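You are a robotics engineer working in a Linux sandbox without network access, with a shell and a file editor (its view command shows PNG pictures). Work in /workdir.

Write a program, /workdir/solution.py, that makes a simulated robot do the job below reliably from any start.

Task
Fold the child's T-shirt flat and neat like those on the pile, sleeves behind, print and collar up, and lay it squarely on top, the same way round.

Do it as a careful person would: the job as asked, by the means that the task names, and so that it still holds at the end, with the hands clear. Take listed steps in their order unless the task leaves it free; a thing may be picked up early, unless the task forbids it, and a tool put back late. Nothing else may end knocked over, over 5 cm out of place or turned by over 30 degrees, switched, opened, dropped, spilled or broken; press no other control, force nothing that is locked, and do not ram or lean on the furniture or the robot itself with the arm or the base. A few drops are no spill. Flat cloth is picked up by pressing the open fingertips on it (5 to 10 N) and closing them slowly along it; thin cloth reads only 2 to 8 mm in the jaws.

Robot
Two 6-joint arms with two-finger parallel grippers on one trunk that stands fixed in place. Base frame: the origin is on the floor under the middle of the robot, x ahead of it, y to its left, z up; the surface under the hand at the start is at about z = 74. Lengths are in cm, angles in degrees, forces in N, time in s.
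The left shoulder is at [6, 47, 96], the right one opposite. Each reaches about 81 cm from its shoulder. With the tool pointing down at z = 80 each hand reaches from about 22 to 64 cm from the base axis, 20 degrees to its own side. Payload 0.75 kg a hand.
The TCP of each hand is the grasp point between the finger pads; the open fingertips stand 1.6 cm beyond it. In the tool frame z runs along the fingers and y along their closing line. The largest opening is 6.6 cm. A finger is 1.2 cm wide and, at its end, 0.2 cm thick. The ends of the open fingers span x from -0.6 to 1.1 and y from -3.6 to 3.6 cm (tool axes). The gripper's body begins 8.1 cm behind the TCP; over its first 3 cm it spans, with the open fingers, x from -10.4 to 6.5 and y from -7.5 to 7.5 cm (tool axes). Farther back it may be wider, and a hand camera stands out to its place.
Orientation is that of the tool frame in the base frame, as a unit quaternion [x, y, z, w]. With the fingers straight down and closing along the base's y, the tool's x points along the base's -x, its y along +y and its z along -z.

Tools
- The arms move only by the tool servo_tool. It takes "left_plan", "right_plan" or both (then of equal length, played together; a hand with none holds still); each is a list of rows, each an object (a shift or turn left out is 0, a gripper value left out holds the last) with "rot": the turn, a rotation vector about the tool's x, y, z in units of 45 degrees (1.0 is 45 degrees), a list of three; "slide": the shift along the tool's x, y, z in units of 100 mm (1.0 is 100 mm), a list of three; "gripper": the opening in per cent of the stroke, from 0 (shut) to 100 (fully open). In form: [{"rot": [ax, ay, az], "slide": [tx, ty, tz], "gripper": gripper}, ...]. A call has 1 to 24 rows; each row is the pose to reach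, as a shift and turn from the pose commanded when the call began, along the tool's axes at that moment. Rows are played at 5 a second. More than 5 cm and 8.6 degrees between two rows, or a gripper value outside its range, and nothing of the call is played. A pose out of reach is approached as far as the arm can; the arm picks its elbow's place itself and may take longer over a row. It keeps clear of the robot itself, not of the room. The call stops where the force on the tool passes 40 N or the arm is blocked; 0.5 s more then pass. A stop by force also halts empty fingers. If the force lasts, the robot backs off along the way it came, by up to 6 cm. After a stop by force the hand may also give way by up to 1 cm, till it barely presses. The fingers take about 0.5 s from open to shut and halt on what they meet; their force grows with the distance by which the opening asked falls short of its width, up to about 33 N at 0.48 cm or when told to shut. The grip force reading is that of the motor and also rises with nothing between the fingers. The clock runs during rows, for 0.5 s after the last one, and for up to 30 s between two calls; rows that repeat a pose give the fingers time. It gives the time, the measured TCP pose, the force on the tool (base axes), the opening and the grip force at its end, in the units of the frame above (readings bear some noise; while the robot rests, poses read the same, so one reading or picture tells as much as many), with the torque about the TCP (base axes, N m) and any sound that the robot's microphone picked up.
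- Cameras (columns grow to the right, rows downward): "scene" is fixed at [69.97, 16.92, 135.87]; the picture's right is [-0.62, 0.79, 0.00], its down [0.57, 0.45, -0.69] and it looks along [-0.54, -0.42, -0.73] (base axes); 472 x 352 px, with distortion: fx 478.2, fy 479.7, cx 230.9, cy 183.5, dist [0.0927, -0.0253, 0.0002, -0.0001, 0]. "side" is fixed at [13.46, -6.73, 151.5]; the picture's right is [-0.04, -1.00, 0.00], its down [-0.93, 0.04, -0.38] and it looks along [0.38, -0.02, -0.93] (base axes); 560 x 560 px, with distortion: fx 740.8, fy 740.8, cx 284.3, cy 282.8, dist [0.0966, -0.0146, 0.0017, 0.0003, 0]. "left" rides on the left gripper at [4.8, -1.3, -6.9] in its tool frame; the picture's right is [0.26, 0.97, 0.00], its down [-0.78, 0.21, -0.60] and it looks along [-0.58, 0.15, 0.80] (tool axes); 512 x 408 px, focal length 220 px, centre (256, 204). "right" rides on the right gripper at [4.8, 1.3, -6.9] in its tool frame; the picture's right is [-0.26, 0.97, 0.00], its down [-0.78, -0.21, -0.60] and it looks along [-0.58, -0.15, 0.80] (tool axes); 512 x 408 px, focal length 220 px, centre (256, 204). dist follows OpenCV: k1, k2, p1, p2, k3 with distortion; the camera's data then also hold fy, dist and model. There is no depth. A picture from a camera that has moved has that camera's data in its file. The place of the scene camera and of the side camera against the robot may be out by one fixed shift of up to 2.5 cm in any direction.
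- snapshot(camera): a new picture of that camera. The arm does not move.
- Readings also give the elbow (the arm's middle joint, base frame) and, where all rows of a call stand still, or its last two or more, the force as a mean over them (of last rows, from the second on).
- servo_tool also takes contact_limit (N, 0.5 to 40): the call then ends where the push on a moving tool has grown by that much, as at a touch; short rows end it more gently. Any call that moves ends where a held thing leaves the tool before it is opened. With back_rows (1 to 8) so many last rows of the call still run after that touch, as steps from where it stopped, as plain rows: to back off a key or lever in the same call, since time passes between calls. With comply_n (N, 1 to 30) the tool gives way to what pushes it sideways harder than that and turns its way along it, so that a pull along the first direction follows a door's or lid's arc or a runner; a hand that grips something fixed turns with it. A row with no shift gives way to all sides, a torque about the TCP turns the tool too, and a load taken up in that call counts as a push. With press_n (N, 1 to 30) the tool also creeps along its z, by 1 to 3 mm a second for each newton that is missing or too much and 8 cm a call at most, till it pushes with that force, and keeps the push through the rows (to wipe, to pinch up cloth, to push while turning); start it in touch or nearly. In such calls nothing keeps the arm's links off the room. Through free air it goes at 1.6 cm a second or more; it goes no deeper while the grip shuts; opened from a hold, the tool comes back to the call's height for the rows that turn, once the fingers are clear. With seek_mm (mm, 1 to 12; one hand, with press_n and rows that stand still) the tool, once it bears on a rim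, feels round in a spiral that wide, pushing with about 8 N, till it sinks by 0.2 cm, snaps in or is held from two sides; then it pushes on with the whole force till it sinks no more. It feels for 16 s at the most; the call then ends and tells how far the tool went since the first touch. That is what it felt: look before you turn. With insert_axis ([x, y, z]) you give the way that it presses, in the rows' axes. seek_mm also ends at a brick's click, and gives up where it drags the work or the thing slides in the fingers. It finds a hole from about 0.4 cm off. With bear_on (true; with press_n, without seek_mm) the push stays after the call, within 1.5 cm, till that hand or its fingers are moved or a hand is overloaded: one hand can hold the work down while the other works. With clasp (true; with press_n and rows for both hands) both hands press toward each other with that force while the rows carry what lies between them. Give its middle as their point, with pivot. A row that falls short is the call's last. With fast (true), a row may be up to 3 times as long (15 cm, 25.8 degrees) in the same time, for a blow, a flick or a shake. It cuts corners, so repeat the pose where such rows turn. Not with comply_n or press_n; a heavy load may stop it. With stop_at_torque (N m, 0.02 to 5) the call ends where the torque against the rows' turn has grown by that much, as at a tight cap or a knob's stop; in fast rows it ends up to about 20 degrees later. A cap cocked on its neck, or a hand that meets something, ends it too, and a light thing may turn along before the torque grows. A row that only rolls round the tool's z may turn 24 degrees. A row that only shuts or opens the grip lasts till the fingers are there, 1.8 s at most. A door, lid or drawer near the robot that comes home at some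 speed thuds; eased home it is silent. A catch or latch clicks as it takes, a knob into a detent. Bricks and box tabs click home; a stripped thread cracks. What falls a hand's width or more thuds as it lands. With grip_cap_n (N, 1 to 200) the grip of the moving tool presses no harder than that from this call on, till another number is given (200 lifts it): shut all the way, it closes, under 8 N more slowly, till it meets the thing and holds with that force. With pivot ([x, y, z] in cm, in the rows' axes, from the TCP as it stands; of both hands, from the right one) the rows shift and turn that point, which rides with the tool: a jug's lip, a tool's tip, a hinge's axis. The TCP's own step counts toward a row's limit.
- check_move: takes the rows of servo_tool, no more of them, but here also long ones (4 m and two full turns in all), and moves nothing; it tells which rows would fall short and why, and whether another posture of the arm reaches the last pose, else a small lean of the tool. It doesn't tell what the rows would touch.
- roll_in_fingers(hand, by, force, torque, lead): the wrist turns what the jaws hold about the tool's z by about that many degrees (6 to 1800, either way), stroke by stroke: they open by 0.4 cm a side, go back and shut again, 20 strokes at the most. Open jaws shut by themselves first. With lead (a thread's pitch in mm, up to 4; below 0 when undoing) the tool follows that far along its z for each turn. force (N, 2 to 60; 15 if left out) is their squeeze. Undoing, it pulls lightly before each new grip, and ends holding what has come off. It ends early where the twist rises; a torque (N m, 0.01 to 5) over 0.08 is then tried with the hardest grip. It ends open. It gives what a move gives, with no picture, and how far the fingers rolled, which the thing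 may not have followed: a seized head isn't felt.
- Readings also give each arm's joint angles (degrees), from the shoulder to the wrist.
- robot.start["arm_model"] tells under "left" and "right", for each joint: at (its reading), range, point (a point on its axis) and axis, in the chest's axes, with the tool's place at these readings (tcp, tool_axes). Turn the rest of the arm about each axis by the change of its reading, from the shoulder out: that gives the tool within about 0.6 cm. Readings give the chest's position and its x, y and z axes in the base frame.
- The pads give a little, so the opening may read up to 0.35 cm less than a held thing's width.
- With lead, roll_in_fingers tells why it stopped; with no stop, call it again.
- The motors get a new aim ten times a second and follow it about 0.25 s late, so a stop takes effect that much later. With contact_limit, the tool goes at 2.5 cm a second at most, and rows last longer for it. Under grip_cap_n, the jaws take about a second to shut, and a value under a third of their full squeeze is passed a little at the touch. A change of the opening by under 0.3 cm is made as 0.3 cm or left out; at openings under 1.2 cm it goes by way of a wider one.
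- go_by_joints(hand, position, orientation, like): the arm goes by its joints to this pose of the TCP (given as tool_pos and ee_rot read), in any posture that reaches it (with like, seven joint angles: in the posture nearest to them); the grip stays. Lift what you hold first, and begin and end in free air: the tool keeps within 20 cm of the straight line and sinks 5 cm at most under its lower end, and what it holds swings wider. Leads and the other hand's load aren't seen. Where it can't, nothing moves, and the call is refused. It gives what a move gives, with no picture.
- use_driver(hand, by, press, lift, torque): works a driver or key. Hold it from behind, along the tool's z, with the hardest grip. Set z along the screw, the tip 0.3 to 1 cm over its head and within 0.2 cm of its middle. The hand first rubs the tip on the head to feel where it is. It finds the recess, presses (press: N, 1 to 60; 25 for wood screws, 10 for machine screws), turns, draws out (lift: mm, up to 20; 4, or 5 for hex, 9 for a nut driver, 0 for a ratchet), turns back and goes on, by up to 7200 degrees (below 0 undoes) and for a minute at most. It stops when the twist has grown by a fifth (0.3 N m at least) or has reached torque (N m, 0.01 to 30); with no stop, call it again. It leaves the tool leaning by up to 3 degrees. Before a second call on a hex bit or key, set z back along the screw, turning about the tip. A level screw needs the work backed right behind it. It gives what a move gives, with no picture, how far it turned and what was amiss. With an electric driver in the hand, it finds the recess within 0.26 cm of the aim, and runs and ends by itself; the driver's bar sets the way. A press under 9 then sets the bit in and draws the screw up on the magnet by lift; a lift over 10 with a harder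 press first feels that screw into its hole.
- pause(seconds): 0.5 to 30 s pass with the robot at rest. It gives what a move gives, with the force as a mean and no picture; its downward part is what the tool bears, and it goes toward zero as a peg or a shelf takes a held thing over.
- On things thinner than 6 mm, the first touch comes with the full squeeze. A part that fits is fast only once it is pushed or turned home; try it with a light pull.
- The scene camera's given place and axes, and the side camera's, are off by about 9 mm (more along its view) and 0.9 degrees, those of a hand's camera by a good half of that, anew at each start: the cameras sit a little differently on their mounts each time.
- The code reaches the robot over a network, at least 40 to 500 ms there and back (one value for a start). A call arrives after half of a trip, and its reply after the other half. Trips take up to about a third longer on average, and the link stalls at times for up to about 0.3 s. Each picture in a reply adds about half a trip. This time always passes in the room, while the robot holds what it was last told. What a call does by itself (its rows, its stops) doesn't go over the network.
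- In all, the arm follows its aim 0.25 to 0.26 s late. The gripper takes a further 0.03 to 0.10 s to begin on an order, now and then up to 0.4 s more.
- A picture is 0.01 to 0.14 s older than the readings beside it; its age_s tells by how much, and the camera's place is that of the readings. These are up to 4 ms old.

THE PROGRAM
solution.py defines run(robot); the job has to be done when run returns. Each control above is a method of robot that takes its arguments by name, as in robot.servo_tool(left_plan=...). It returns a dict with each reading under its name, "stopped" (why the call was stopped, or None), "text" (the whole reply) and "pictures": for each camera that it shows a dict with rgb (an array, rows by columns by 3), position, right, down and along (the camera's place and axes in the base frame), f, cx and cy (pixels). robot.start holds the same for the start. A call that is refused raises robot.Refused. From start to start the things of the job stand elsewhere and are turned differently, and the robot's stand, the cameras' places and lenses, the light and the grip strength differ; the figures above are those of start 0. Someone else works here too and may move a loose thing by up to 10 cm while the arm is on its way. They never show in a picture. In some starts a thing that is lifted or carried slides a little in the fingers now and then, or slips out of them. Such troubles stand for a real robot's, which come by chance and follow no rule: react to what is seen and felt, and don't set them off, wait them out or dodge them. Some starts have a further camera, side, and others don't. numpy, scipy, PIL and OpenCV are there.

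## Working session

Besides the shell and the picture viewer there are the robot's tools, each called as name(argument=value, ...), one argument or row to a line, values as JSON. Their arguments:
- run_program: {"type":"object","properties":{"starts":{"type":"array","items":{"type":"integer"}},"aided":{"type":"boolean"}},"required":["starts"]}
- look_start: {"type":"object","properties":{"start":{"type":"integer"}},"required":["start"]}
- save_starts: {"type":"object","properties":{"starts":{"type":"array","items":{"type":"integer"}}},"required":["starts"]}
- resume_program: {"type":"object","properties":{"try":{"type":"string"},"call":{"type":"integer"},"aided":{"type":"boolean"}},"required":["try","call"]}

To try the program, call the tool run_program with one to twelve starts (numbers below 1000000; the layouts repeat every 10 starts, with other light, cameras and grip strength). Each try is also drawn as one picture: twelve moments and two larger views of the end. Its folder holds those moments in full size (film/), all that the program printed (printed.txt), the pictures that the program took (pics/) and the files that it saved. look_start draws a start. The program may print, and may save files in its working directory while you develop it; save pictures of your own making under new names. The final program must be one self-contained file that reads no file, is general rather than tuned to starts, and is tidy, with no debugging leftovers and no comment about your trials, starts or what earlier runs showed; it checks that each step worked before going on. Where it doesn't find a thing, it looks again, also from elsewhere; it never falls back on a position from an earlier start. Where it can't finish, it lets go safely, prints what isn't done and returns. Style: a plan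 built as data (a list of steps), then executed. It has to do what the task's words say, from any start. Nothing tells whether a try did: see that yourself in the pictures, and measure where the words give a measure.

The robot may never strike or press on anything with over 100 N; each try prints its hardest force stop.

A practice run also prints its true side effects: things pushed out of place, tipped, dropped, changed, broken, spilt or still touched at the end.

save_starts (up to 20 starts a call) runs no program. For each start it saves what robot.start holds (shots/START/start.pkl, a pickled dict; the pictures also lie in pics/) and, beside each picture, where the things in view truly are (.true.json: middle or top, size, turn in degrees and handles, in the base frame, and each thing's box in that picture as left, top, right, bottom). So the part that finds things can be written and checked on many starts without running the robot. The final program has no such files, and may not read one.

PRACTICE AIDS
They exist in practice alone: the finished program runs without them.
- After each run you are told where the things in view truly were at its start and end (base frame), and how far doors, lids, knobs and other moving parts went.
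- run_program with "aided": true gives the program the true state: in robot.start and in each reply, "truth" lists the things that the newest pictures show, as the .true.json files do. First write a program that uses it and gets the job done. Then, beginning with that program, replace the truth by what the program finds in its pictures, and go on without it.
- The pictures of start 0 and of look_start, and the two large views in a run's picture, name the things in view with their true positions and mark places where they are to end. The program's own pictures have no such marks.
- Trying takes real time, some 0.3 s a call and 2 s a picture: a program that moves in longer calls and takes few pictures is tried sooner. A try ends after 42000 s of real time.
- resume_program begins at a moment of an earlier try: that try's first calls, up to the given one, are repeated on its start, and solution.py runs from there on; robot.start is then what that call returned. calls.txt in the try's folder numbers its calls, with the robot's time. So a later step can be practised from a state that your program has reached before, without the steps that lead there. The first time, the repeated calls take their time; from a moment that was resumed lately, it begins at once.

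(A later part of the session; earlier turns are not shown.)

```bash
cd /workdir; cat dev/e8.py; cat dev/hooks.py; cat dev/mk.sh; cat dev/ids.py | head -30
```

```text
UP = vec(0, 0, 1)
S = {}
def near_pile(points): return packet_shape(S["pile"].local(points)) < 2.0
def look(rig, frame, shape, sizes=(), z=74.3, tag=""):
    rig.tag = "look " + tag
    if abs(np.sin(np.radians(frame.heading))) > 0.7:
        rows = {"left": rig.viewpoint("left", frame.at(12, 0), 0, 34), "right": rig.viewpoint("right", frame.at(-14, 0), 0, 34)}
    else:
        c = frame.at(0, 0); rows = {"left": rig.viewpoint("left", c + [-3, 5, 0], 90, 34, 15), "right": rig.viewpoint("right", c + [-3, -5, 0], -90, 34, 25)}
    rig.move(rows); views = [rig.view(h) for h in HANDS]
    frame, sizes, miss = fit_shape(views, shape, frame, sizes, z, near_pile)
    print("LOOK", tag, frame, sizes, "n", len(miss), "share", np.mean(np.abs(miss) < 0.6).round(2), "out", np.percentile(miss, [2, 98]), rig.true())
    rig.save(); return frame, sizes
def land(rig, rows, height=6.0):
    rig.move({h: (p + UP * height, R, o) for h, (p, R, o) in rows.items()})
    rig.move({h: (p + UP * 2.0, R, o) for h, (p, R, o) in rows.items()}, pace=2.2)
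    rig.steer(rows, -1.7 * UP)
def lift(rig, hands, by=6.0):
    rig.move({h: (rig.goal[h][0] + UP * by, *rig.goal[h][1:]) for h in hands}, pace=2.5)
def slide(rig, f0, f1, points, spread, count, yaw0, lead=(1, 1, 1), opening=0.0, z=TABLE):
    rig.tag = "slide"
    def row(h, t):
        c = f0.centre + (f1.centre - f0.centre) * np.minimum(1, t * vec(*lead)); fr = Frame(c[0], c[1], f0.heading + (f1.heading - f0.heading) * t)
        tip = fr.at(*points[h], z); return tip, rig.arms[h].within_reach(tip, upright(fr.heading + yaw0)), opening
    land(rig, {h: row(h, 0) for h in points}); paths = {}
    for h in points:
        paths[h] = [rig.goal[h]] * 3
        for t in np.linspace(0, 1, count + 1):
            p, R, o = row(h, t); e = p - np.mean([row(k, t)[0] for k in points], 0)
            paths[h].append((p + 0.3 * UP + e / (np.linalg.norm(e) + 1e-6) * spread * (0.5 + 0.5 * t), R, o))
    rig.play(paths, press_n=4)
    for h in points: rig.trim[h] = np.zeros(3)
    rig.play({h: rig.reachable(h, [(rig.goal[h][0] + [0, SIDE[h] * y, z], *rig.goal[h][1:]) for y, z in ((0, 2), (0, 4.5), (3, 7), (7, 9))]) for h in points})
def pinch(rig, grips, opening, bias, splay=None, z=TABLE):
    """grips: hand -> (point under the inner finger, inward heading, yaw)"""
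    for attempt in range(3):
        rows = {}
        for h, (p, n, yaw) in grips.items():
            arm = rig.arms[h]; tip = p - unit(n) * opening / 2 * np.cos(np.radians(bias)); tip[2] = z + opening / 2 * np.sin(np.radians(bias))
            away = n + 90 if unit(n + 90) @ (tip - arm.shoulder) > 0 else n - 90
            for less in np.arange(0, 12, 0.5):
                rot = arm.within_reach(tip, tilted(splay[h] if splay else 0, away) @ tilted(bias - less, n) @ upright(yaw), away)
                if rot[2, 2] < -0.8: break
            rows[h] = (tip, rot, opening)
        land(rig, rows, 6.0 if attempt == 0 else 3.0); paths = {}
        for h, (p, n, yaw) in grips.items():
            c, C, _ = rig.goal[h]; d = unit(n) * np.cos(np.radians(bias)) - UP * 0.6 * np.sin(np.radians(bias))
            paths[h] = [rig.goal[h]] * 3 + [(c + d * (opening - o) / 2, C, o) for o in (*np.linspace(opening, 1.4, 5)[1:], 0, 0, 0)]
        rig.play(paths, press_n=6)
        print("PINCH", rig.tag, attempt, {h: (rig.width(h), "tilt", float(np.degrees(np.arcsin(rig.pose(h)[1][2, 1] * np.sign(rig.pose(h)[1][:, 1] @ unit(grips[h][1])))).round(1))) for h in grips})
        for h in grips: rig.view(h); rig.trim[h] = np.zeros(3)
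        grips = {h: g for h, g in grips.items() if rig.width(h) < 0.08}
        if not grips or attempt == 2: return
        lift(rig, grips, 3.0); bias += 2.5
def release(rig, ways, brush, opening=3.0, rise=0.4):
    paths = {}
    for h, m in ways.items():
        c, C, _ = rig.goal[h]; f = unit(m); c1 = c + f * opening / 2
        paths[h] = rig.reachable(h, [(c + f * opening / 2 * t, C, opening * t) for t in (0.5, 1, 1)] + [(c1 + (f * brush + UP * rise) * t, C, opening) for t in (0.33, 0.67, 1)] + [(c1 + f * brush + UP * z, C, opening) for z in (2, 4, 7)])
    rig.play(paths)
def side_fold(rig, fr, s, V):
    rig.tag = f"fold{s}"
    p0, p1 = fr.at(-22.5, s * (V["w0"] + .25)), fr.at(19.5, s * (V["w1"] + .25)); e = (p1 - p0) / np.linalg.norm(p1 - p0)
    n = fr.heading - s * 90; tw = s * V["twist"]; ins = V["inside"]
    pts = {"left": fr.at(V["cuff"] - 22.5, s * (20.25 + (V["cuff"] - 24.8) * 0.61)) + unit(n + tw) * ins, "right": fr.at(2.0 - 22.5, s * (16.65 - ins))}
    tws = {"left": tw, "right": 0}; zs = {"left": V["z"] + (0.5 if s < 0 else 0), "right": V["z"]}
    pinch(rig, {h: (pts[h], n + tws[h], fr.heading + tws[h]) for h in HANDS}, V["open"], V["bias"])
    paths = {}
    for h in HANDS:
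        p = pts[h]; end = 2 * (p0 + e * ((p - p0) @ e)) - p + UP * zs[h]; d = np.linalg.norm(end - p) / 2
        rows = between(rig.goal[h], (end, upright(fr.heading - tws[h]), 0), 200); ts = np.linspace(0, np.pi, 17)[1:]
        paths[h] = rig.reachable(h, [(r[0] + UP * V["k"] * d * np.sin(t), r[1], 0) for t in ts for r in [rows[max(0, int(round(100 * (1 - np.cos(t)))) - 1)]]])
    rig.play(paths); rig.steer(HANDS)
    for h in HANDS: rig.view(h)
    release(rig, {h: n - tws[h] for h in HANDS}, V["brush"])
SPLAY = {"left": 8, "right": 20}; TOE = 10; SIDE = {"left": 1, "right": -1}
def take_end(rig, bar, half, opening, bias):
    """bar: frame between the two inner fingers, heading inward"""
    pinch(rig, {h: (bar.at(0, SIDE[h] * half), bar.heading - SIDE[h] * TOE, bar.heading + SIDE[h] * (90 - TOE)) for h in HANDS}, opening, bias, SPLAY)
def carry(rig, places, half):
    """places: (frame of the bar between the hands, height)"""
    rig.play({h: rig.reachable(h, [(f.at(0, SIDE[h] * half, z), tilted(SPLAY[h], f.heading - SIDE[h] * 90) @ upright(f.heading + SIDE[h] * 90), 0) for f, z in places]) for h in HANDS})
def shifted(f, along, across=0, by=0): return Frame(*f.at(along, across)[:2], f.heading + by)
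def watch(rig):
    views = [rig.view(h) for h in HANDS]; rig.peek("scene"); print("WATCH", {h: rig.width(h) for h in HANDS}, rig.true()); return views
def half_fold(rig, fr, w, V):
    rig.tag = "half"; A_ = V["half"] == "A"; ins = V["hin"]
    bar = shifted(fr, -22.5 + ins, ((w[0] - w[2]) / 2)) if A_ else shifted(fr, 21 - ins, (w[1] - w[3]) / 2, -180)
    b = V["hb"]; take_end(rig, bar, b, ins + 2.4, V["hbias"]); b += 0.3
    H = V["hlift"]; s0 = V["hfwd"]
    carry(rig, [(shifted(bar, s0 * t), TABLE + H * t) for t in np.linspace(0, 1, 11)[1:]], b)
    views = watch(rig); drag = H + 5.5 - 12 - s0
    got, _, miss = fit_shape(views, lambda p: shirt_shape(p, *w), Frame(*(fr.centre - unit(bar.heading) * drag)[:2], fr.heading), (), 74.5, lambda p: (bar.local(p)[:, 0] < s0 + 13) | near_pile(p))
    far = got.at(20.2, (w[1] - w[3]) / 2) if A_ else got.at(-22.5 + 0.8, (w[0] - w[2]) / 2)
    print("FAR", got, far, len(miss), np.mean(np.abs(miss) < 0.6).round(2), "predicted drag", drag, "got", (fr.centre - got.centre) @ unit(bar.heading))
    end = shifted(Frame(*far[:2], got.heading - (0 if A_ else 180)), -ins); m = V["hround"]; z1 = V["hz"]; top = shifted(bar, s0)
    places = []
    for t in np.linspace(0, 1, 13)[1:]:
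        u = (1 - m) * t + m * np.sin(t * np.pi / 2); v = (1 - m) * (1 - t) + m * np.cos(t * np.pi / 2)
        places.append((Frame(*(top.centre + (end.centre - top.centre) * u)[:2], top.heading + wrap(end.heading - top.heading) * u), TABLE + z1 + (H - z1) * v))
    carry(rig, places, b); rig.steer(HANDS)
    for h in HANDS: rig.view(h)
    release(rig, {h: end.heading for h in HANDS}, 3.0)
    return shifted(end, ins + 1.5 - 11.3)
def look_pile(rig, hand, guess, search=False, z=PILE_RIM, ignore=None):
    rig.tag = "look pile"
    rig.move({hand: rig.viewpoint(hand, guess.at(0, 0, z), (90 if hand == "right" else -90) + (0 if search else wrap(guess.heading)), 33)}); view = rig.view(hand)
    if search: guess, score = search_shape([view], printed_shape, range(0, 360, 10), z, lambda p: np.linalg.norm(guess.local(p), axis=1) > 24); guess.heading = wrap(guess.heading)
    f, _, miss = fit_shape([view], printed_shape, guess, (), z, ignore)
    print("PILE", f, len(miss), np.mean(np.abs(miss) < 0.6).round(2), [(t['centre'], t['yaw'] + 90) for t in rig.robot.truth if 'yaw' in t]); S["pile"] = f; return f
def push(rig, hand, f0, f1, lean=20):
    rig.tag = "push"; spin = wrap(f1.heading - f0.heading)
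    v = Frame(*f0.centre[:2], f0.heading + spin / 2).local(f1.centre) / np.sinc(spin / 360); side = -np.sign(v[1])
    v[0] = np.clip(v[0], -0.6 * abs(v[1]), 0.6 * abs(v[1])); spin = np.clip(spin, -1.5 * abs(v[1]), 1.5 * abs(v[1]))
    along = np.clip((81 * np.radians(spin) + side * 9.5 * v[0]) / v[1], -5, 5)
    def frame(t): return shifted(Frame(*f0.centre[:2], f0.heading + spin * t / 2), *(v * t * np.sinc(spin * t / 360)), spin * t / 2)
    def row(t, off=0):
        f = frame(t); tip = f.at(along, side * (10 + off), TABLE + 0.9); way = f.heading - side * 90
        rot = rig.arms[hand].within_reach(tip, tilted(lean, way) @ upright(f.heading + (90 if hand == "right" else -90)))
        return tip + UP * abs(rot[2, 1]) * 3.5, rot, STROKE
    print("PUSH", hand, f0, "->", frame(1), "along", along, "v", v)
    land(rig, {hand: row(0, 3.0)}, 10)
    rig.play({hand: [row(0, 1.5)] + [row(t) for t in np.linspace(0, 1, int(np.linalg.norm(v) / 2.5) + 2)]})
    rig.view(hand); tip, rot, _ = row(1, 2.0)
    rig.play({hand: rig.reachable(hand, [(tip + UP * z, rot, STROKE) for z in (0.3, 4, 8, 12)])})
    return frame(1)
def transfer(rig, fr, L, W, pile, V):
    rig.tag = "transfer"; A_ = V["half"] == "A"; ins = V["tin"]; b = V["tb"]
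    bar = shifted(fr, L / 2 - 1.6 - ins, 0, -180) if A_ else shifted(fr, -L / 2 + ins)
    bar.heading = wrap(bar.heading); take_end(rig, bar, b, min(6.6, ins + 2.6), V["tbias"]); b += 0.3
    span = L - ins - (1.6 if A_ else 0); u = 1 if A_ else -1; over = V["over"]
    high = PILE_TOP + span + 3; top = shifted(bar, 8)
    carry(rig, [(shifted(bar, 8 * t), TABLE + (high - TABLE) * t) for t in np.linspace(0, 1, 12)[1:]], b); watch(rig)
    def at(s): return shifted(pile, u * (s - L / 2))
    first = at(-over)
    carry(rig, [(Frame(*(top.centre + (first.centre - top.centre) * t)[:2], top.heading + (first.heading - top.heading) * t), high) for t in (1 - np.cos(np.linspace(0, np.pi, 13)[1:])) / 2], b); watch(rig)
    m = V["tround"]; z0 = span - over + 1; z1 = V["tz"]
    places = [(first, z) for z in np.linspace(high, PILE_TOP + z0, 4)[1:]]
    for t in np.linspace(0, 1, 13)[1:]:
        places.append((at(-over + (span + over) * ((1 - m) * t + m * np.sin(t * np.pi / 2))), PILE_TOP + z1 + (z0 - z1) * ((1 - m) * (1 - t) + m * np.cos(t * np.pi / 2))))
    carry(rig, places[:10], b); watch(rig); carry(rig, places[10:], b); rig.steer(HANDS); watch(rig)
    release(rig, {h: pile.heading + (0 if A_ else 180) for h in HANDS}, V["tbrush"], 3.6, 0.6)
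def tow(rig, fr, L, W, pile, V):
    rig.tag = "tow"; ins = V["tin"]; rig.move({"left": (vec(40, 32, 86), tilted(50, -80) @ upright(-80), STROKE)})
    d = np.degrees(np.arctan2(W, L)); c = pile.at(0, 0) + unit(pile.heading + d) * 34; f1 = Frame(c[0], c[1], pile.heading)
    slide(rig, fr, f1, {"right": (0, -2)}, 0, 12, 0, opening=6.0, z=TABLE + 1.0)
    rig.move({"right": rig.viewpoint("right", f1.at(0, 0), 0, 28)})
    fr, (L, W), miss = fit_shape([rig.view("right")], printed_shape, f1, (L, W), 75, near_pile); print("PACKET", fr, L, W); rig.tag = "tow"
    n = fr.heading + d; p = fr.at(-L / 2, -W / 2) + unit(n) * ins; m = pile.heading + d; q = pile.at(-L / 2, -W / 2, 78.2) + unit(m) * ins * 0.7
    pinch(rig, {"right": (p, n, wrap(n - 90))}, 6.4, V["tbias"])
    def go(pts, yaws): rig.play({"right": rig.reachable("right", [(p, upright(y), 0) for p, y in zip(pts, yaws)])})
    h = 4.2 + V["tlift"]; mid = p - unit(n) * 1.5 + UP * h
    go([p + (mid - p) * t for t in np.linspace(0, 1, 6)[1:]], [n - 90] * 5); watch(rig)
    end = q + UP * 2.5; pts = [mid + (end - mid) * t * [1, 1, t * t] for t in np.linspace(0, 1, 19)[1:]]; ys = np.linspace(n - 90, m - 90, 18)
    go(pts[:9], ys[:9]); watch(rig); go(pts[9:], ys[9:]); rig.steer(["right"], -1.5 * UP); rig.view("right")
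    release(rig, {"right": m + 180}, 1.5, 4.5, 0.8)
BASE = dict(open=4.8, inside=2.8, cuff=32, twist=15, k=0.85, z=1.5, brush=3, w0=8.5, w1=9.1, bias=4.5, half="A", hin=3.0, hb=6.5, hbias=9, hlift=21, hfwd=2, hround=0.8, hz=2.4,
            tin=3.8, tb=6.8, tbias=14, tround=0.4, over=2.5, tz=1.8, tbrush=2.5, mode="two")
VAR = {1: {}, 2: dict(bias=2.5, hround=0.4, tround=0.8), 3: dict(bias=5.5, tin=3.0, over=1, hbias=6), 4: dict(hin=2.2, tbias=10, tround=0.1), 8: dict(hbias=12, tbias=18, tz=2.6, hround=1), 11: dict(hb=7.2, tb=7.4, over=4, hz=1.8),
       5: dict(half="B", hb=7.2, tin=3.0), 6: dict(half="B", hb=7.2, tin=2.2, hround=0.4, tround=0.8, bias=2.5), 9: dict(half="B", hb=7.2, hin=4.0, tin=3.5, hround=1, over=1, tbias=10), 13: dict(half="B", hb=6.5, hin=2.5, hlift=19, hfwd=0, tin=3.0, tround=0.1),
       0: dict(half="B", hb=7.2, mode="tow", tin=4.0, tlift=3), 7: dict(half="B", hb=7.2, mode="tow", tin=3.5, tlift=6)}
def survey(rig):
    rig.tag = "survey"; views = [View(rig.robot.start["pictures"][h], h, rig.arms[h], rig.angles(h)) for h in HANDS]
    rig.move({"left": rig.viewpoint("left", vec(42, 16, TABLE), 0, 38), "right": rig.viewpoint("right", vec(42, -26, TABLE), 0, 38)}); views += [rig.view(h) for h in HANDS]
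    fr, score = search_shape(views, shirt_shape, range(-45, 46, 5), TABLE); print("coarse", fr, score)
    for (la, lb, ly, lh), (ra, rb, ry, rh) in (((10, 18, -40, 22), (-14, -14, -80, 22)), ((12, 14, 50, 28), (8, -18, 10, 20)), ((-14, 15, 90, 20), (8, -16, 85, 28))):
        rig.move({"left": rig.viewpoint("left", fr.at(la, lb), ly, lh), "right": rig.viewpoint("right", fr.at(ra, rb), ry, rh)}); views += [rig.view(h) for h in HANDS]
    fr, shares = calibrate(views, rig.arms, fr); print("CAL", fr, np.array(shares), rig.arms["left"].errors, rig.arms["right"].errors, rig.true())
    for h in HANDS: rig.goal[h] = (*rig.pose(h), STROKE)
    S["pile"], score = search_shape(views, printed_shape, range(0, 360, 10), PILE_RIM, lambda p: shirt_shape(fr.local(p)) < 2); print("pile", S["pile"], score)
    return fr
def run(robot):
    rig = Rig(robot); k = start_id(robot); V = {**BASE, **VAR[k]}; print(V); A_ = V["half"] == "A"
    try:
        fr = survey(rig)
        f1 = Frame(49, 11, 75)
        slide(rig, fr, f1, {"left": (14, 14), "right": (-16, -13.5)}, 1.0, 20, -15, (2.5, 1.5, 1))
        fr, _ = look(rig, f1, shirt_shape, tag="turned")
        side_fold(rig, fr, 1, V)
        fr, w = look(rig, fr, shirt_shape, (V["w0"], V["w1"]), tag="near")
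        f1 = Frame(31.5, 13, 90); slide(rig, fr, f1, {"left": (13.5, 6), "right": (-18.5, 5)}, 0.5, 9, -90)
        fr, w = look(rig, f1, shirt_shape, w, tag="dragged")
        side_fold(rig, fr, -1, V)
        fr, w = look(rig, fr, shirt_shape, (*w, V["w0"], V["w1"]), 74.5, tag="far")
        if A_: f1 = Frame(50, 2, 0); slide(rig, fr, f1, {"left": (8, 0), "right": (-19, 0)}, 0.7, 18, -45, (1.5, 1, 1))
        else: f1 = Frame(48.5, 0, 180); slide(rig, fr, f1, {"left": (18.5, 0), "right": (-5, 0)}, 0.7, 18, -110, (1, 1, 1))
        fr, w = look(rig, f1, shirt_shape, w, 74.5, tag="strip")
        fr = half_fold(rig, fr, w, V); shape = packet_shape if A_ else printed_shape
        fr, (L, W) = look(rig, fr, shape, FOLDED, 75, tag="packet"); L = np.clip(L, 21, 26); W = np.clip(W, 17, 21)
        if V["mode"] == "tow":
            rig.move({"left": (vec(40, 32, 95), upright(90), STROKE)})
            home = pile = look_pile(rig, "right", S["pile"], True); tow(rig, fr, L, W, pile, V)
        else:
            rig.move({"right": (vec(40, -25, 98), upright(-20), STROKE)})
            f1 = Frame(41, 11.5, -180 if A_ else 0); slide(rig, fr, f1, {"left": (0, 0)}, 0, 24 if A_ else 6, 90, (1, 2, 1), 6.0, TABLE + 1.2)
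            rig.move({"left": (vec(38, 24, 98), upright(0), STROKE)})
            home = pile = look_pile(rig, "right", S["pile"], True); dock = Frame(39.5, -10.5, 0)
            for attempt in range(2):
                pile = look_pile(rig, "right", push(rig, "right", pile, dock), ignore=lambda p: packet_shape(f1.local(p)) < 1.5)
                if dock.local(pile.centre)[1] > -2.5: break
            fr, (L, W) = look(rig, f1, shape, (L, W), 75, tag="beside"); L = np.clip(L, 21, 26); W = np.clip(W, 17, 21)
            transfer(rig, fr, L, W, pile, V)
        rig.tag = "end"; hand = "right"
        if V["mode"] == "two": rig.move({"left": (vec(38, 24, 98), upright(0), STROKE)})
        for yaw, ht, lean in ((90, 30, 0), (0, 30, 0), (0, 18, 35)): rig.move({hand: rig.viewpoint(hand, pile.at(0, 0, 79), yaw, ht, lean)}); rig.view(hand)
        rig.peek("scene", "side"); print("LAID", pile, rig.true()); rig.save()
        if V["mode"] == "two":
            rig.move({"right": (vec(40, -35, 98), upright(90), STROKE)})
            share = np.clip((pile.centre[1] + 19.5) / (pile.centre[1] - home.centre[1]), 0, 1); c = pile.centre + (home.centre - pile.centre) * share
            pile = push(rig, "left", pile, Frame(c[0], c[1], pile.heading + (home.heading - pile.heading) * share))
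            rig.move({"left": (vec(38, 24, 98), upright(0), STROKE)})
            pile = look_pile(rig, "right", pile, z=PILE_TOP)
            pile = look_pile(rig, "right", push(rig, "right", pile, home), z=PILE_TOP); print("HOME", home, pile, rig.true())
            rig.move({hand: rig.viewpoint(hand, pile.at(0, 0, 79), 0, 26, 0)})
    except GiveUp as e: print("GIVE UP", e)
    finally: rig.save()

import builtins, pickle, time
np.set_printoptions(precision=2, suppress=True, linewidth=200)
def print(*a):
    with open('log.txt', 'a') as f: builtins.print(*a, file=f)
DATA = dict(views=[], calls=[], marks=[])
class DevRobot:
    def __init__(s, r): s.r = r; s.start = r.start; s.Refused = r.Refused; s.n = 0; s.truth = r.start.get('truth', [])
    def __getattr__(s, k):
        def f(**kw):
            s.n += 1; out = getattr(s.r, k)(**kw)
            if 'truth' in out and k == 'snapshot': s.truth = out['truth']
            return out
        return f
_Rig = Rig
class Rig(_Rig):
    def __init__(s, robot):
        DATA['start'] = robot.start; s.tag = ''; super().__init__(DevRobot(robot))
    def play(s, paths, **kw):
        t = time.time(); ok = super().play(paths, **kw); L = s.reply
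        out = f"[{s.robot.n}] {s.tag} t={L.get('time_s')} real={time.time()-t:.0f}" + (f" STOP={L['stopped']}" if L['stopped'] else "") + (" press" if kw else "")
        for h in paths:
            p, R = s.pose(h); g = paths[h][-1]
            out += f" | {h[0]} p={np.round(p,1)} e={np.round(p-g[0],1)} re={np.round(rotvec_of(R@g[1].T),1)} F={L[h+'_force']} w={L[h+'_grip_width']} g={L[h+'_grasp_force']}"
            DATA['calls'].append(dict(n=s.robot.n, hand=h, q=s.angles(h), order=s.order[h], F=L[h + '_force'], M=L[h + '_torque'], press=bool(kw)))
        print(' '.join(out.split())); return ok
    def view(s, hand):
        pic = s.robot.snapshot(camera=hand)["pictures"][hand]
        DATA['views'].append(dict(n=s.robot.n, tag=s.tag, hand=hand, pic=pic, q=s.angles(hand), errors=s.arms[hand].errors.copy(), truth=s.robot.truth))
        return View(pic, hand, s.arms[hand], s.angles(hand))
    def peek(s, *cams):
        for c in cams:
            if c in s.robot.start['pictures']: s.robot.snapshot(camera=c)
    def save(s):
        DATA['errors'] = {h: s.arms[h].errors for h in HANDS}; pickle.dump(DATA, open('data.pkl', 'wb'))
    def true(s):
        for t in s.robot.truth:
            if 'own_corners' in t: return f"TRUE corners {np.array(t['own_corners'])[:, :2].tolist()} neck {t['neck']} top {t['top_z']} open {t['lies_open']}"
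cd /workdir/dev; (cat core.py; python3 ids.py; cat hooks.py $1) > ../solution.py
import pickle, glob
ids = {tuple(pickle.load(open(f,'rb'))['left_tool_pos']): int(f.split('/')[-2]) for f in glob.glob('/workdir/shots/*/start.pkl')}
print("IDS =", ids)
print("def start_id(robot):\n    p = np.array(robot.start['left_tool_pos'])\n    return IDS[min(IDS, key=lambda k: np.linalg.norm(p - k))]")
```

```bash
cd /workdir; cat dev/look.py; cat dev/pv.py; cat dev/p1.py; cat dev/fake.py; cat dev/m.py; ls dev; ls runs
```

```text
"""usage: look.py out.png cols 'tag regex' runs...  -> rectified composite of each look"""
import sys, re
from p1 import *
def groups(D):
    out = []
    for v in D['views']:
        if out and out[-1][-1]['tag'] == v['tag'] and out[-1][-1]['n'] == v['n'] - 1: out[-1].append(v)
        else: out.append([v])
    return out
def composite(g, arms, fr, z, al, ac, step):
    P = grid(fr, al, ac, z, step); acc = np.zeros(P.shape); best = np.full(P.shape[:2], 1e9)
    for v in g:
        V = mkview(v, arms); im = V.sample(V.rgb, P); ok = im.max(2) > 0; dark = cv2.GaussianBlur(((im.max(2) - im.min(2) < 22) & (im.max(2) < 110)).astype(np.float32), (0, 0), 2) > 0.4
        cost = np.linalg.norm(P[..., :2] - V.camera()[0][:2], axis=2) + 200 * dark + 1e9 * ~ok; m = cost < best; acc[m] = im[m]; best[m] = cost[m]
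    return acc[::-1, ::-1].astype(np.uint8).copy()
if __name__ == '__main__':
    out, cols, pat = sys.argv[1], int(sys.argv[2]), sys.argv[3]; ims = []; R = float(__import__('os').environ.get('R', 27)); N = int(__import__('os').environ.get('N', 320))
    for run in sys.argv[4:]:
        D, arms = load(run)
        for g in groups(D):
            if re.search(pat, g[0]['tag']):
                t = [t for t in g[-1]['truth'] if 'own_corners' in t]
                if not t: continue
                c = t[0]['centre']; im = composite(g, arms, Frame(c[0], c[1], 0), c[2], (-R, R), (-R, R), 2 * R / N)[:N, :N].copy()
                cv2.putText(im, f"{run[4:]} {g[0]['tag']} {g[0]['n']}", (3, 14), 0, 0.45, (255, 0, 0), 1); ims.append(im)
    ims += [np.zeros_like(ims[0])] * (-len(ims) % cols)
    cv2.imwrite(out, np.vstack([np.hstack(ims[i:i + cols]) for i in range(0, len(ims), cols)])[..., ::-1])
"""usage: pv.py out cols tagregex hand runs... -> crops of the pictures taken right after a pinch"""
import sys, re
from p1 import *
out, cols, pat, hand = sys.argv[1], int(sys.argv[2]), sys.argv[3], sys.argv[4]; ims = []
for run in sys.argv[5:]:
    D, arms = load(run); L = open(f'/workdir/runs/{run}/log.txt').read().split('\n')
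    for v in D['views']:
        if re.search(pat, v['tag']) and v['hand'] in hand:
            c = [c for c in D['calls'] if c['n'] < v['n'] and c['hand'] == v['hand']][-1]
            if not c['press']: continue
            l = [l for l in L if l.startswith(f"[{c['n']}]")][0]; w = re.search(v['hand'][0] + r" p=.*?w=([\d.]+)", l.split('|', 1)[1]).group(1)
            x0 = 90 if v['hand'] == 'right' else 102
            im = v['pic']['rgb'][:260, x0:x0 + 320].copy(); cv2.putText(im, f"{run[4:]} {v['tag']} {v['hand'][0]} w={w}", (3, 14), 0, 0.5, (255, 0, 0), 1); ims.append(im)
ims += [np.zeros_like(ims[0])] * (-len(ims) % cols)
cv2.imwrite(out, np.vstack([np.hstack(ims[i:i + cols]) for i in range(0, len(ims), cols)])[..., ::-1])
import pickle, sys
from core import *
def load(run):
    D = pickle.load(open(f'/workdir/runs/{run}/data.pkl', 'rb')); arms = {h: Arm(D['start'], h) for h in HANDS}
    for h in HANDS: arms[h].errors = D['errors'][h]
    return D, arms
def mkview(v, arms): return View(v['pic'], v['hand'], arms[v['hand']], v['q'])
def true_pile(v):
    t = max([t for t in v['truth'] if 'yaw' in t], key=lambda t: t['centre'][2]); return Frame(*t['centre'][:2], t['yaw'] + 90)
def ortho(view, fr, z, al=(-17, 17), ac=(-15, 15), step=0.1):
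    return view.sample(view.rgb, grid(fr, al, ac, z, step))[::-1, ::-1].astype(np.uint8).copy()
if __name__ == '__main__':
    rows = []
    for k in (10, 11, 15, 18):
        D, arms = load(f'007_start{k}'); vs = [v for v in D['views'] if v['tag'] == 'pile']; row = [cv2.resize(vs[1]['pic']['rgb'], (427, 340))]
        for v in vs:
            im = ortho(mkview(v, arms), true_pile(v), 78.2); cv2.rectangle(im, (150 - 94, 170 - 114), (150 + 94, 170 + 114), (255, 0, 0), 1); row.append(im)
        rows.append(np.hstack(row))
    cv2.imwrite('/workdir/v/a.png', np.vstack(rows)[..., ::-1])
"""kinematic stand-in: checks row limits, reach, hand spacing and the base plate"""
import sys, pickle, json, os, numpy as np, importlib.util
from scipy.spatial.transform import Rotation as Rot
sp = importlib.util.spec_from_file_location('sol', '/workdir/solution.py'); m = importlib.util.module_from_spec(sp); sp.loader.exec_module(m)
BODY = np.array([[x, y, z] for x, y in [(0, 7.5), (0, -7.5), (2.5, 7.5), (2.5, -7.5), (-2.5, 7.5), (-2.5, -7.5), (6.5, 1.5), (6.5, -1.5), (-10.4, 2.5), (-10.4, -2.5), (0, 0)] for z in (-8.1, -11.1, -15)])
PILES = {0: (41.8, -45.9, -74), 1: (45.2, -32.6, -118), 2: (43.3, -32.3, -106), 3: (41.5, -40.5, -104), 4: (48.2, -34.6, -62), 5: (51.1, -56.3, -106), 6: (38.8, -52.4, -70), 7: (43.7, -50.4, -65), 8: (42.3, -28.5, -91), 9: (39.6, -35.3, -72)}
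class Fake:
    class Refused(Exception): pass
    def __init__(s, k):
        s.start = pickle.load(open(f'/workdir/shots/{k}/start.pkl', 'rb')); s.start['truth'] = json.load(open(f'/workdir/shots/{k}/pics/000_side.true.json'))['things']
        s.st = dict(s.start); s.t = 0; s.truth = s.start['truth']; s.arms = {h: m.Arm(s.start, h) for h in m.HANDS}; s.seen = set()
    def snapshot(s, camera): return dict(pictures=s.start['pictures'], truth=s.truth)
    def warn(s, kind, *a):
        if (kind, s.t) not in s.seen: print('  ', kind, s.rig.tag if hasattr(s, 'rig') else '', *a)
        s.seen.add((kind, s.t))
    def servo_tool(s, **kw):
        base = {h: (np.array(s.st[h + '_tool_pos']), Rot.from_quat(s.st[h + '_ee_rot'])) for h in m.HANDS}; cur = dict(base)
        n = len(kw.get('left_plan') or kw['right_plan']); assert n <= 24
        for i in range(n):
            for h in m.HANDS:
                if h + '_plan' not in kw: continue
                r = kw[h + '_plan'][i]; p0, R0 = base[h]; pp, RR = cur[h]
                p = p0 + R0.apply(np.array(r['slide']) * 10); R = R0 * Rot.from_rotvec(np.array(r['rot']) * 45, degrees=True); cur[h] = p, R
                d, a = np.linalg.norm(p - pp), np.degrees((R * RR.inv()).magnitude())
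                if d > 5 or a > 8.6: s.warn('ROW', h, round(d, 1), round(a, 1), np.round(p))
                q = np.array(s.st[h + '_joint angles']); q[m.JOINTS] = s.arms[h].inverse(p + R.apply(m.TIP), R.as_matrix(), q[m.JOINTS])
                if abs(q[6]) > 170 or abs(q[5]) < 12 or q[3] < 25 or abs(q[4]) > 110: s.warn('JOINT', h, np.round(p), np.round(q))
                B = p + R.apply(BODY)
                if ((B[:, 0] < 18) & (B[:, 2] < 83.5)).any() or B[:, 2].min() < 76: s.warn('PLATE', h, np.round(p))
                s.st.update({h + '_joint angles': q.tolist(), h + '_tool_pos': p.tolist(), h + '_ee_rot': R.as_quat().tolist(), h + '_grip_width': max(0.3, r['gripper'] * .066), h + '_force': [0, 0, 0]})
            Bs = [p + R.apply(BODY) for p, R in cur.values()]; d = np.linalg.norm(Bs[0][:, None] - Bs[1], axis=2).min()
            if d < 4.0: s.warn('CLOSE', round(d, 1), np.round(cur['left'][0]), np.round(cur['right'][0]))
        s.t += n * .2 + .7; s.st.update(time_s=round(s.t, 1), stopped=None, text=''); return dict(s.st)
if __name__ == '__main__':
    os.makedirs('/tmp/f', exist_ok=True); os.chdir('/tmp/f'); from cal1 import frame as tframe
    R0 = m.Rig
    for k in map(int, sys.argv[1:]):
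        if os.path.exists('log.txt'): os.remove('log.txt')
        f = Fake(k); hem, u, v = tframe(f.truth); T = m.Frame(*(hem + 22.5 * u), m.heading_of(u))
        
        x, y, yaw = PILES[k % 10]; P = m.Frame(x, y, yaw + 90)
        m.search_shape = lambda v, sh, *a, **k: (T if sh is m.shirt_shape else P, 0.8); m.calibrate = lambda *a: (T, [1]); m.fit_shape = lambda v, o, fr, sz, *a: (fr, np.array(sz), np.zeros(99))
        def mk(r): f.rig = R0(r); return f.rig
        m.Rig = mk; print('start', k); m.run(f); print('  time', round(f.t), [l for l in open('log.txt') if 'GIVE' in l])
import sys
from PIL import Image, ImageDraw
# usage: m.py out cols size files...
out, cols, size = sys.argv[1], int(sys.argv[2]), int(sys.argv[3]); fs = sys.argv[4:]
ims=[]
for f in fs:
    im = Image.open(f).convert('RGB'); k = size/max(im.size); ims.append(im.resize((int(im.width*k), int(im.height*k)), Image.LANCZOS))
rows = (len(fs)+cols-1)//cols
hs=[max(i.height for i in ims[r*cols:(r+1)*cols]) for r in range(rows)]
W = Image.new('RGB', (cols*size, sum(hs)))
for i, (f,im) in enumerate(zip(fs,ims)):
    x,y=(i%cols)*size, sum(hs[:i//cols])
    W.paste(im, (x,y)); ImageDraw.Draw(W).text((x+3,y+3), f.split('/')[-1], fill='red')
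W.save(out)
buck.py
buck2.py
cal1.py
cal2.py
cal3.py
cam.py
core.py
e1.py
e2.py
e3.py
e4.py
e5.py
e6.py
e7.py
e8.py
fake.py
hooks.py
ids.py
kin.py
lib0.py
lib1.py
look.py
m.py
mk.sh
p1.py
p2.py
p3.py
pv.py
stiff.py
t1.py
002_start0
003_start0
003_start1
003_start2
004_start0
004_start1
004_start10
004_start17
004_start19
004_start5
004_start7
004_start8
004_start9
005_start0
005_start13
005_start19
005_start2
005_start4
005_start6
006_start0
006_start1
006_start2
006_start3
006_start4
006_start5
006_start8
006_start9
007_start10
007_start11
007_start12
007_start13
007_start14
007_start15
007_start16
007_start17
007_start18
007_start19
008_start0
008_start1
008_start11
008_start13
008_start2
008_start3
008_start4
008_start5
008_start6
008_start7
008_start8
008_start9
```

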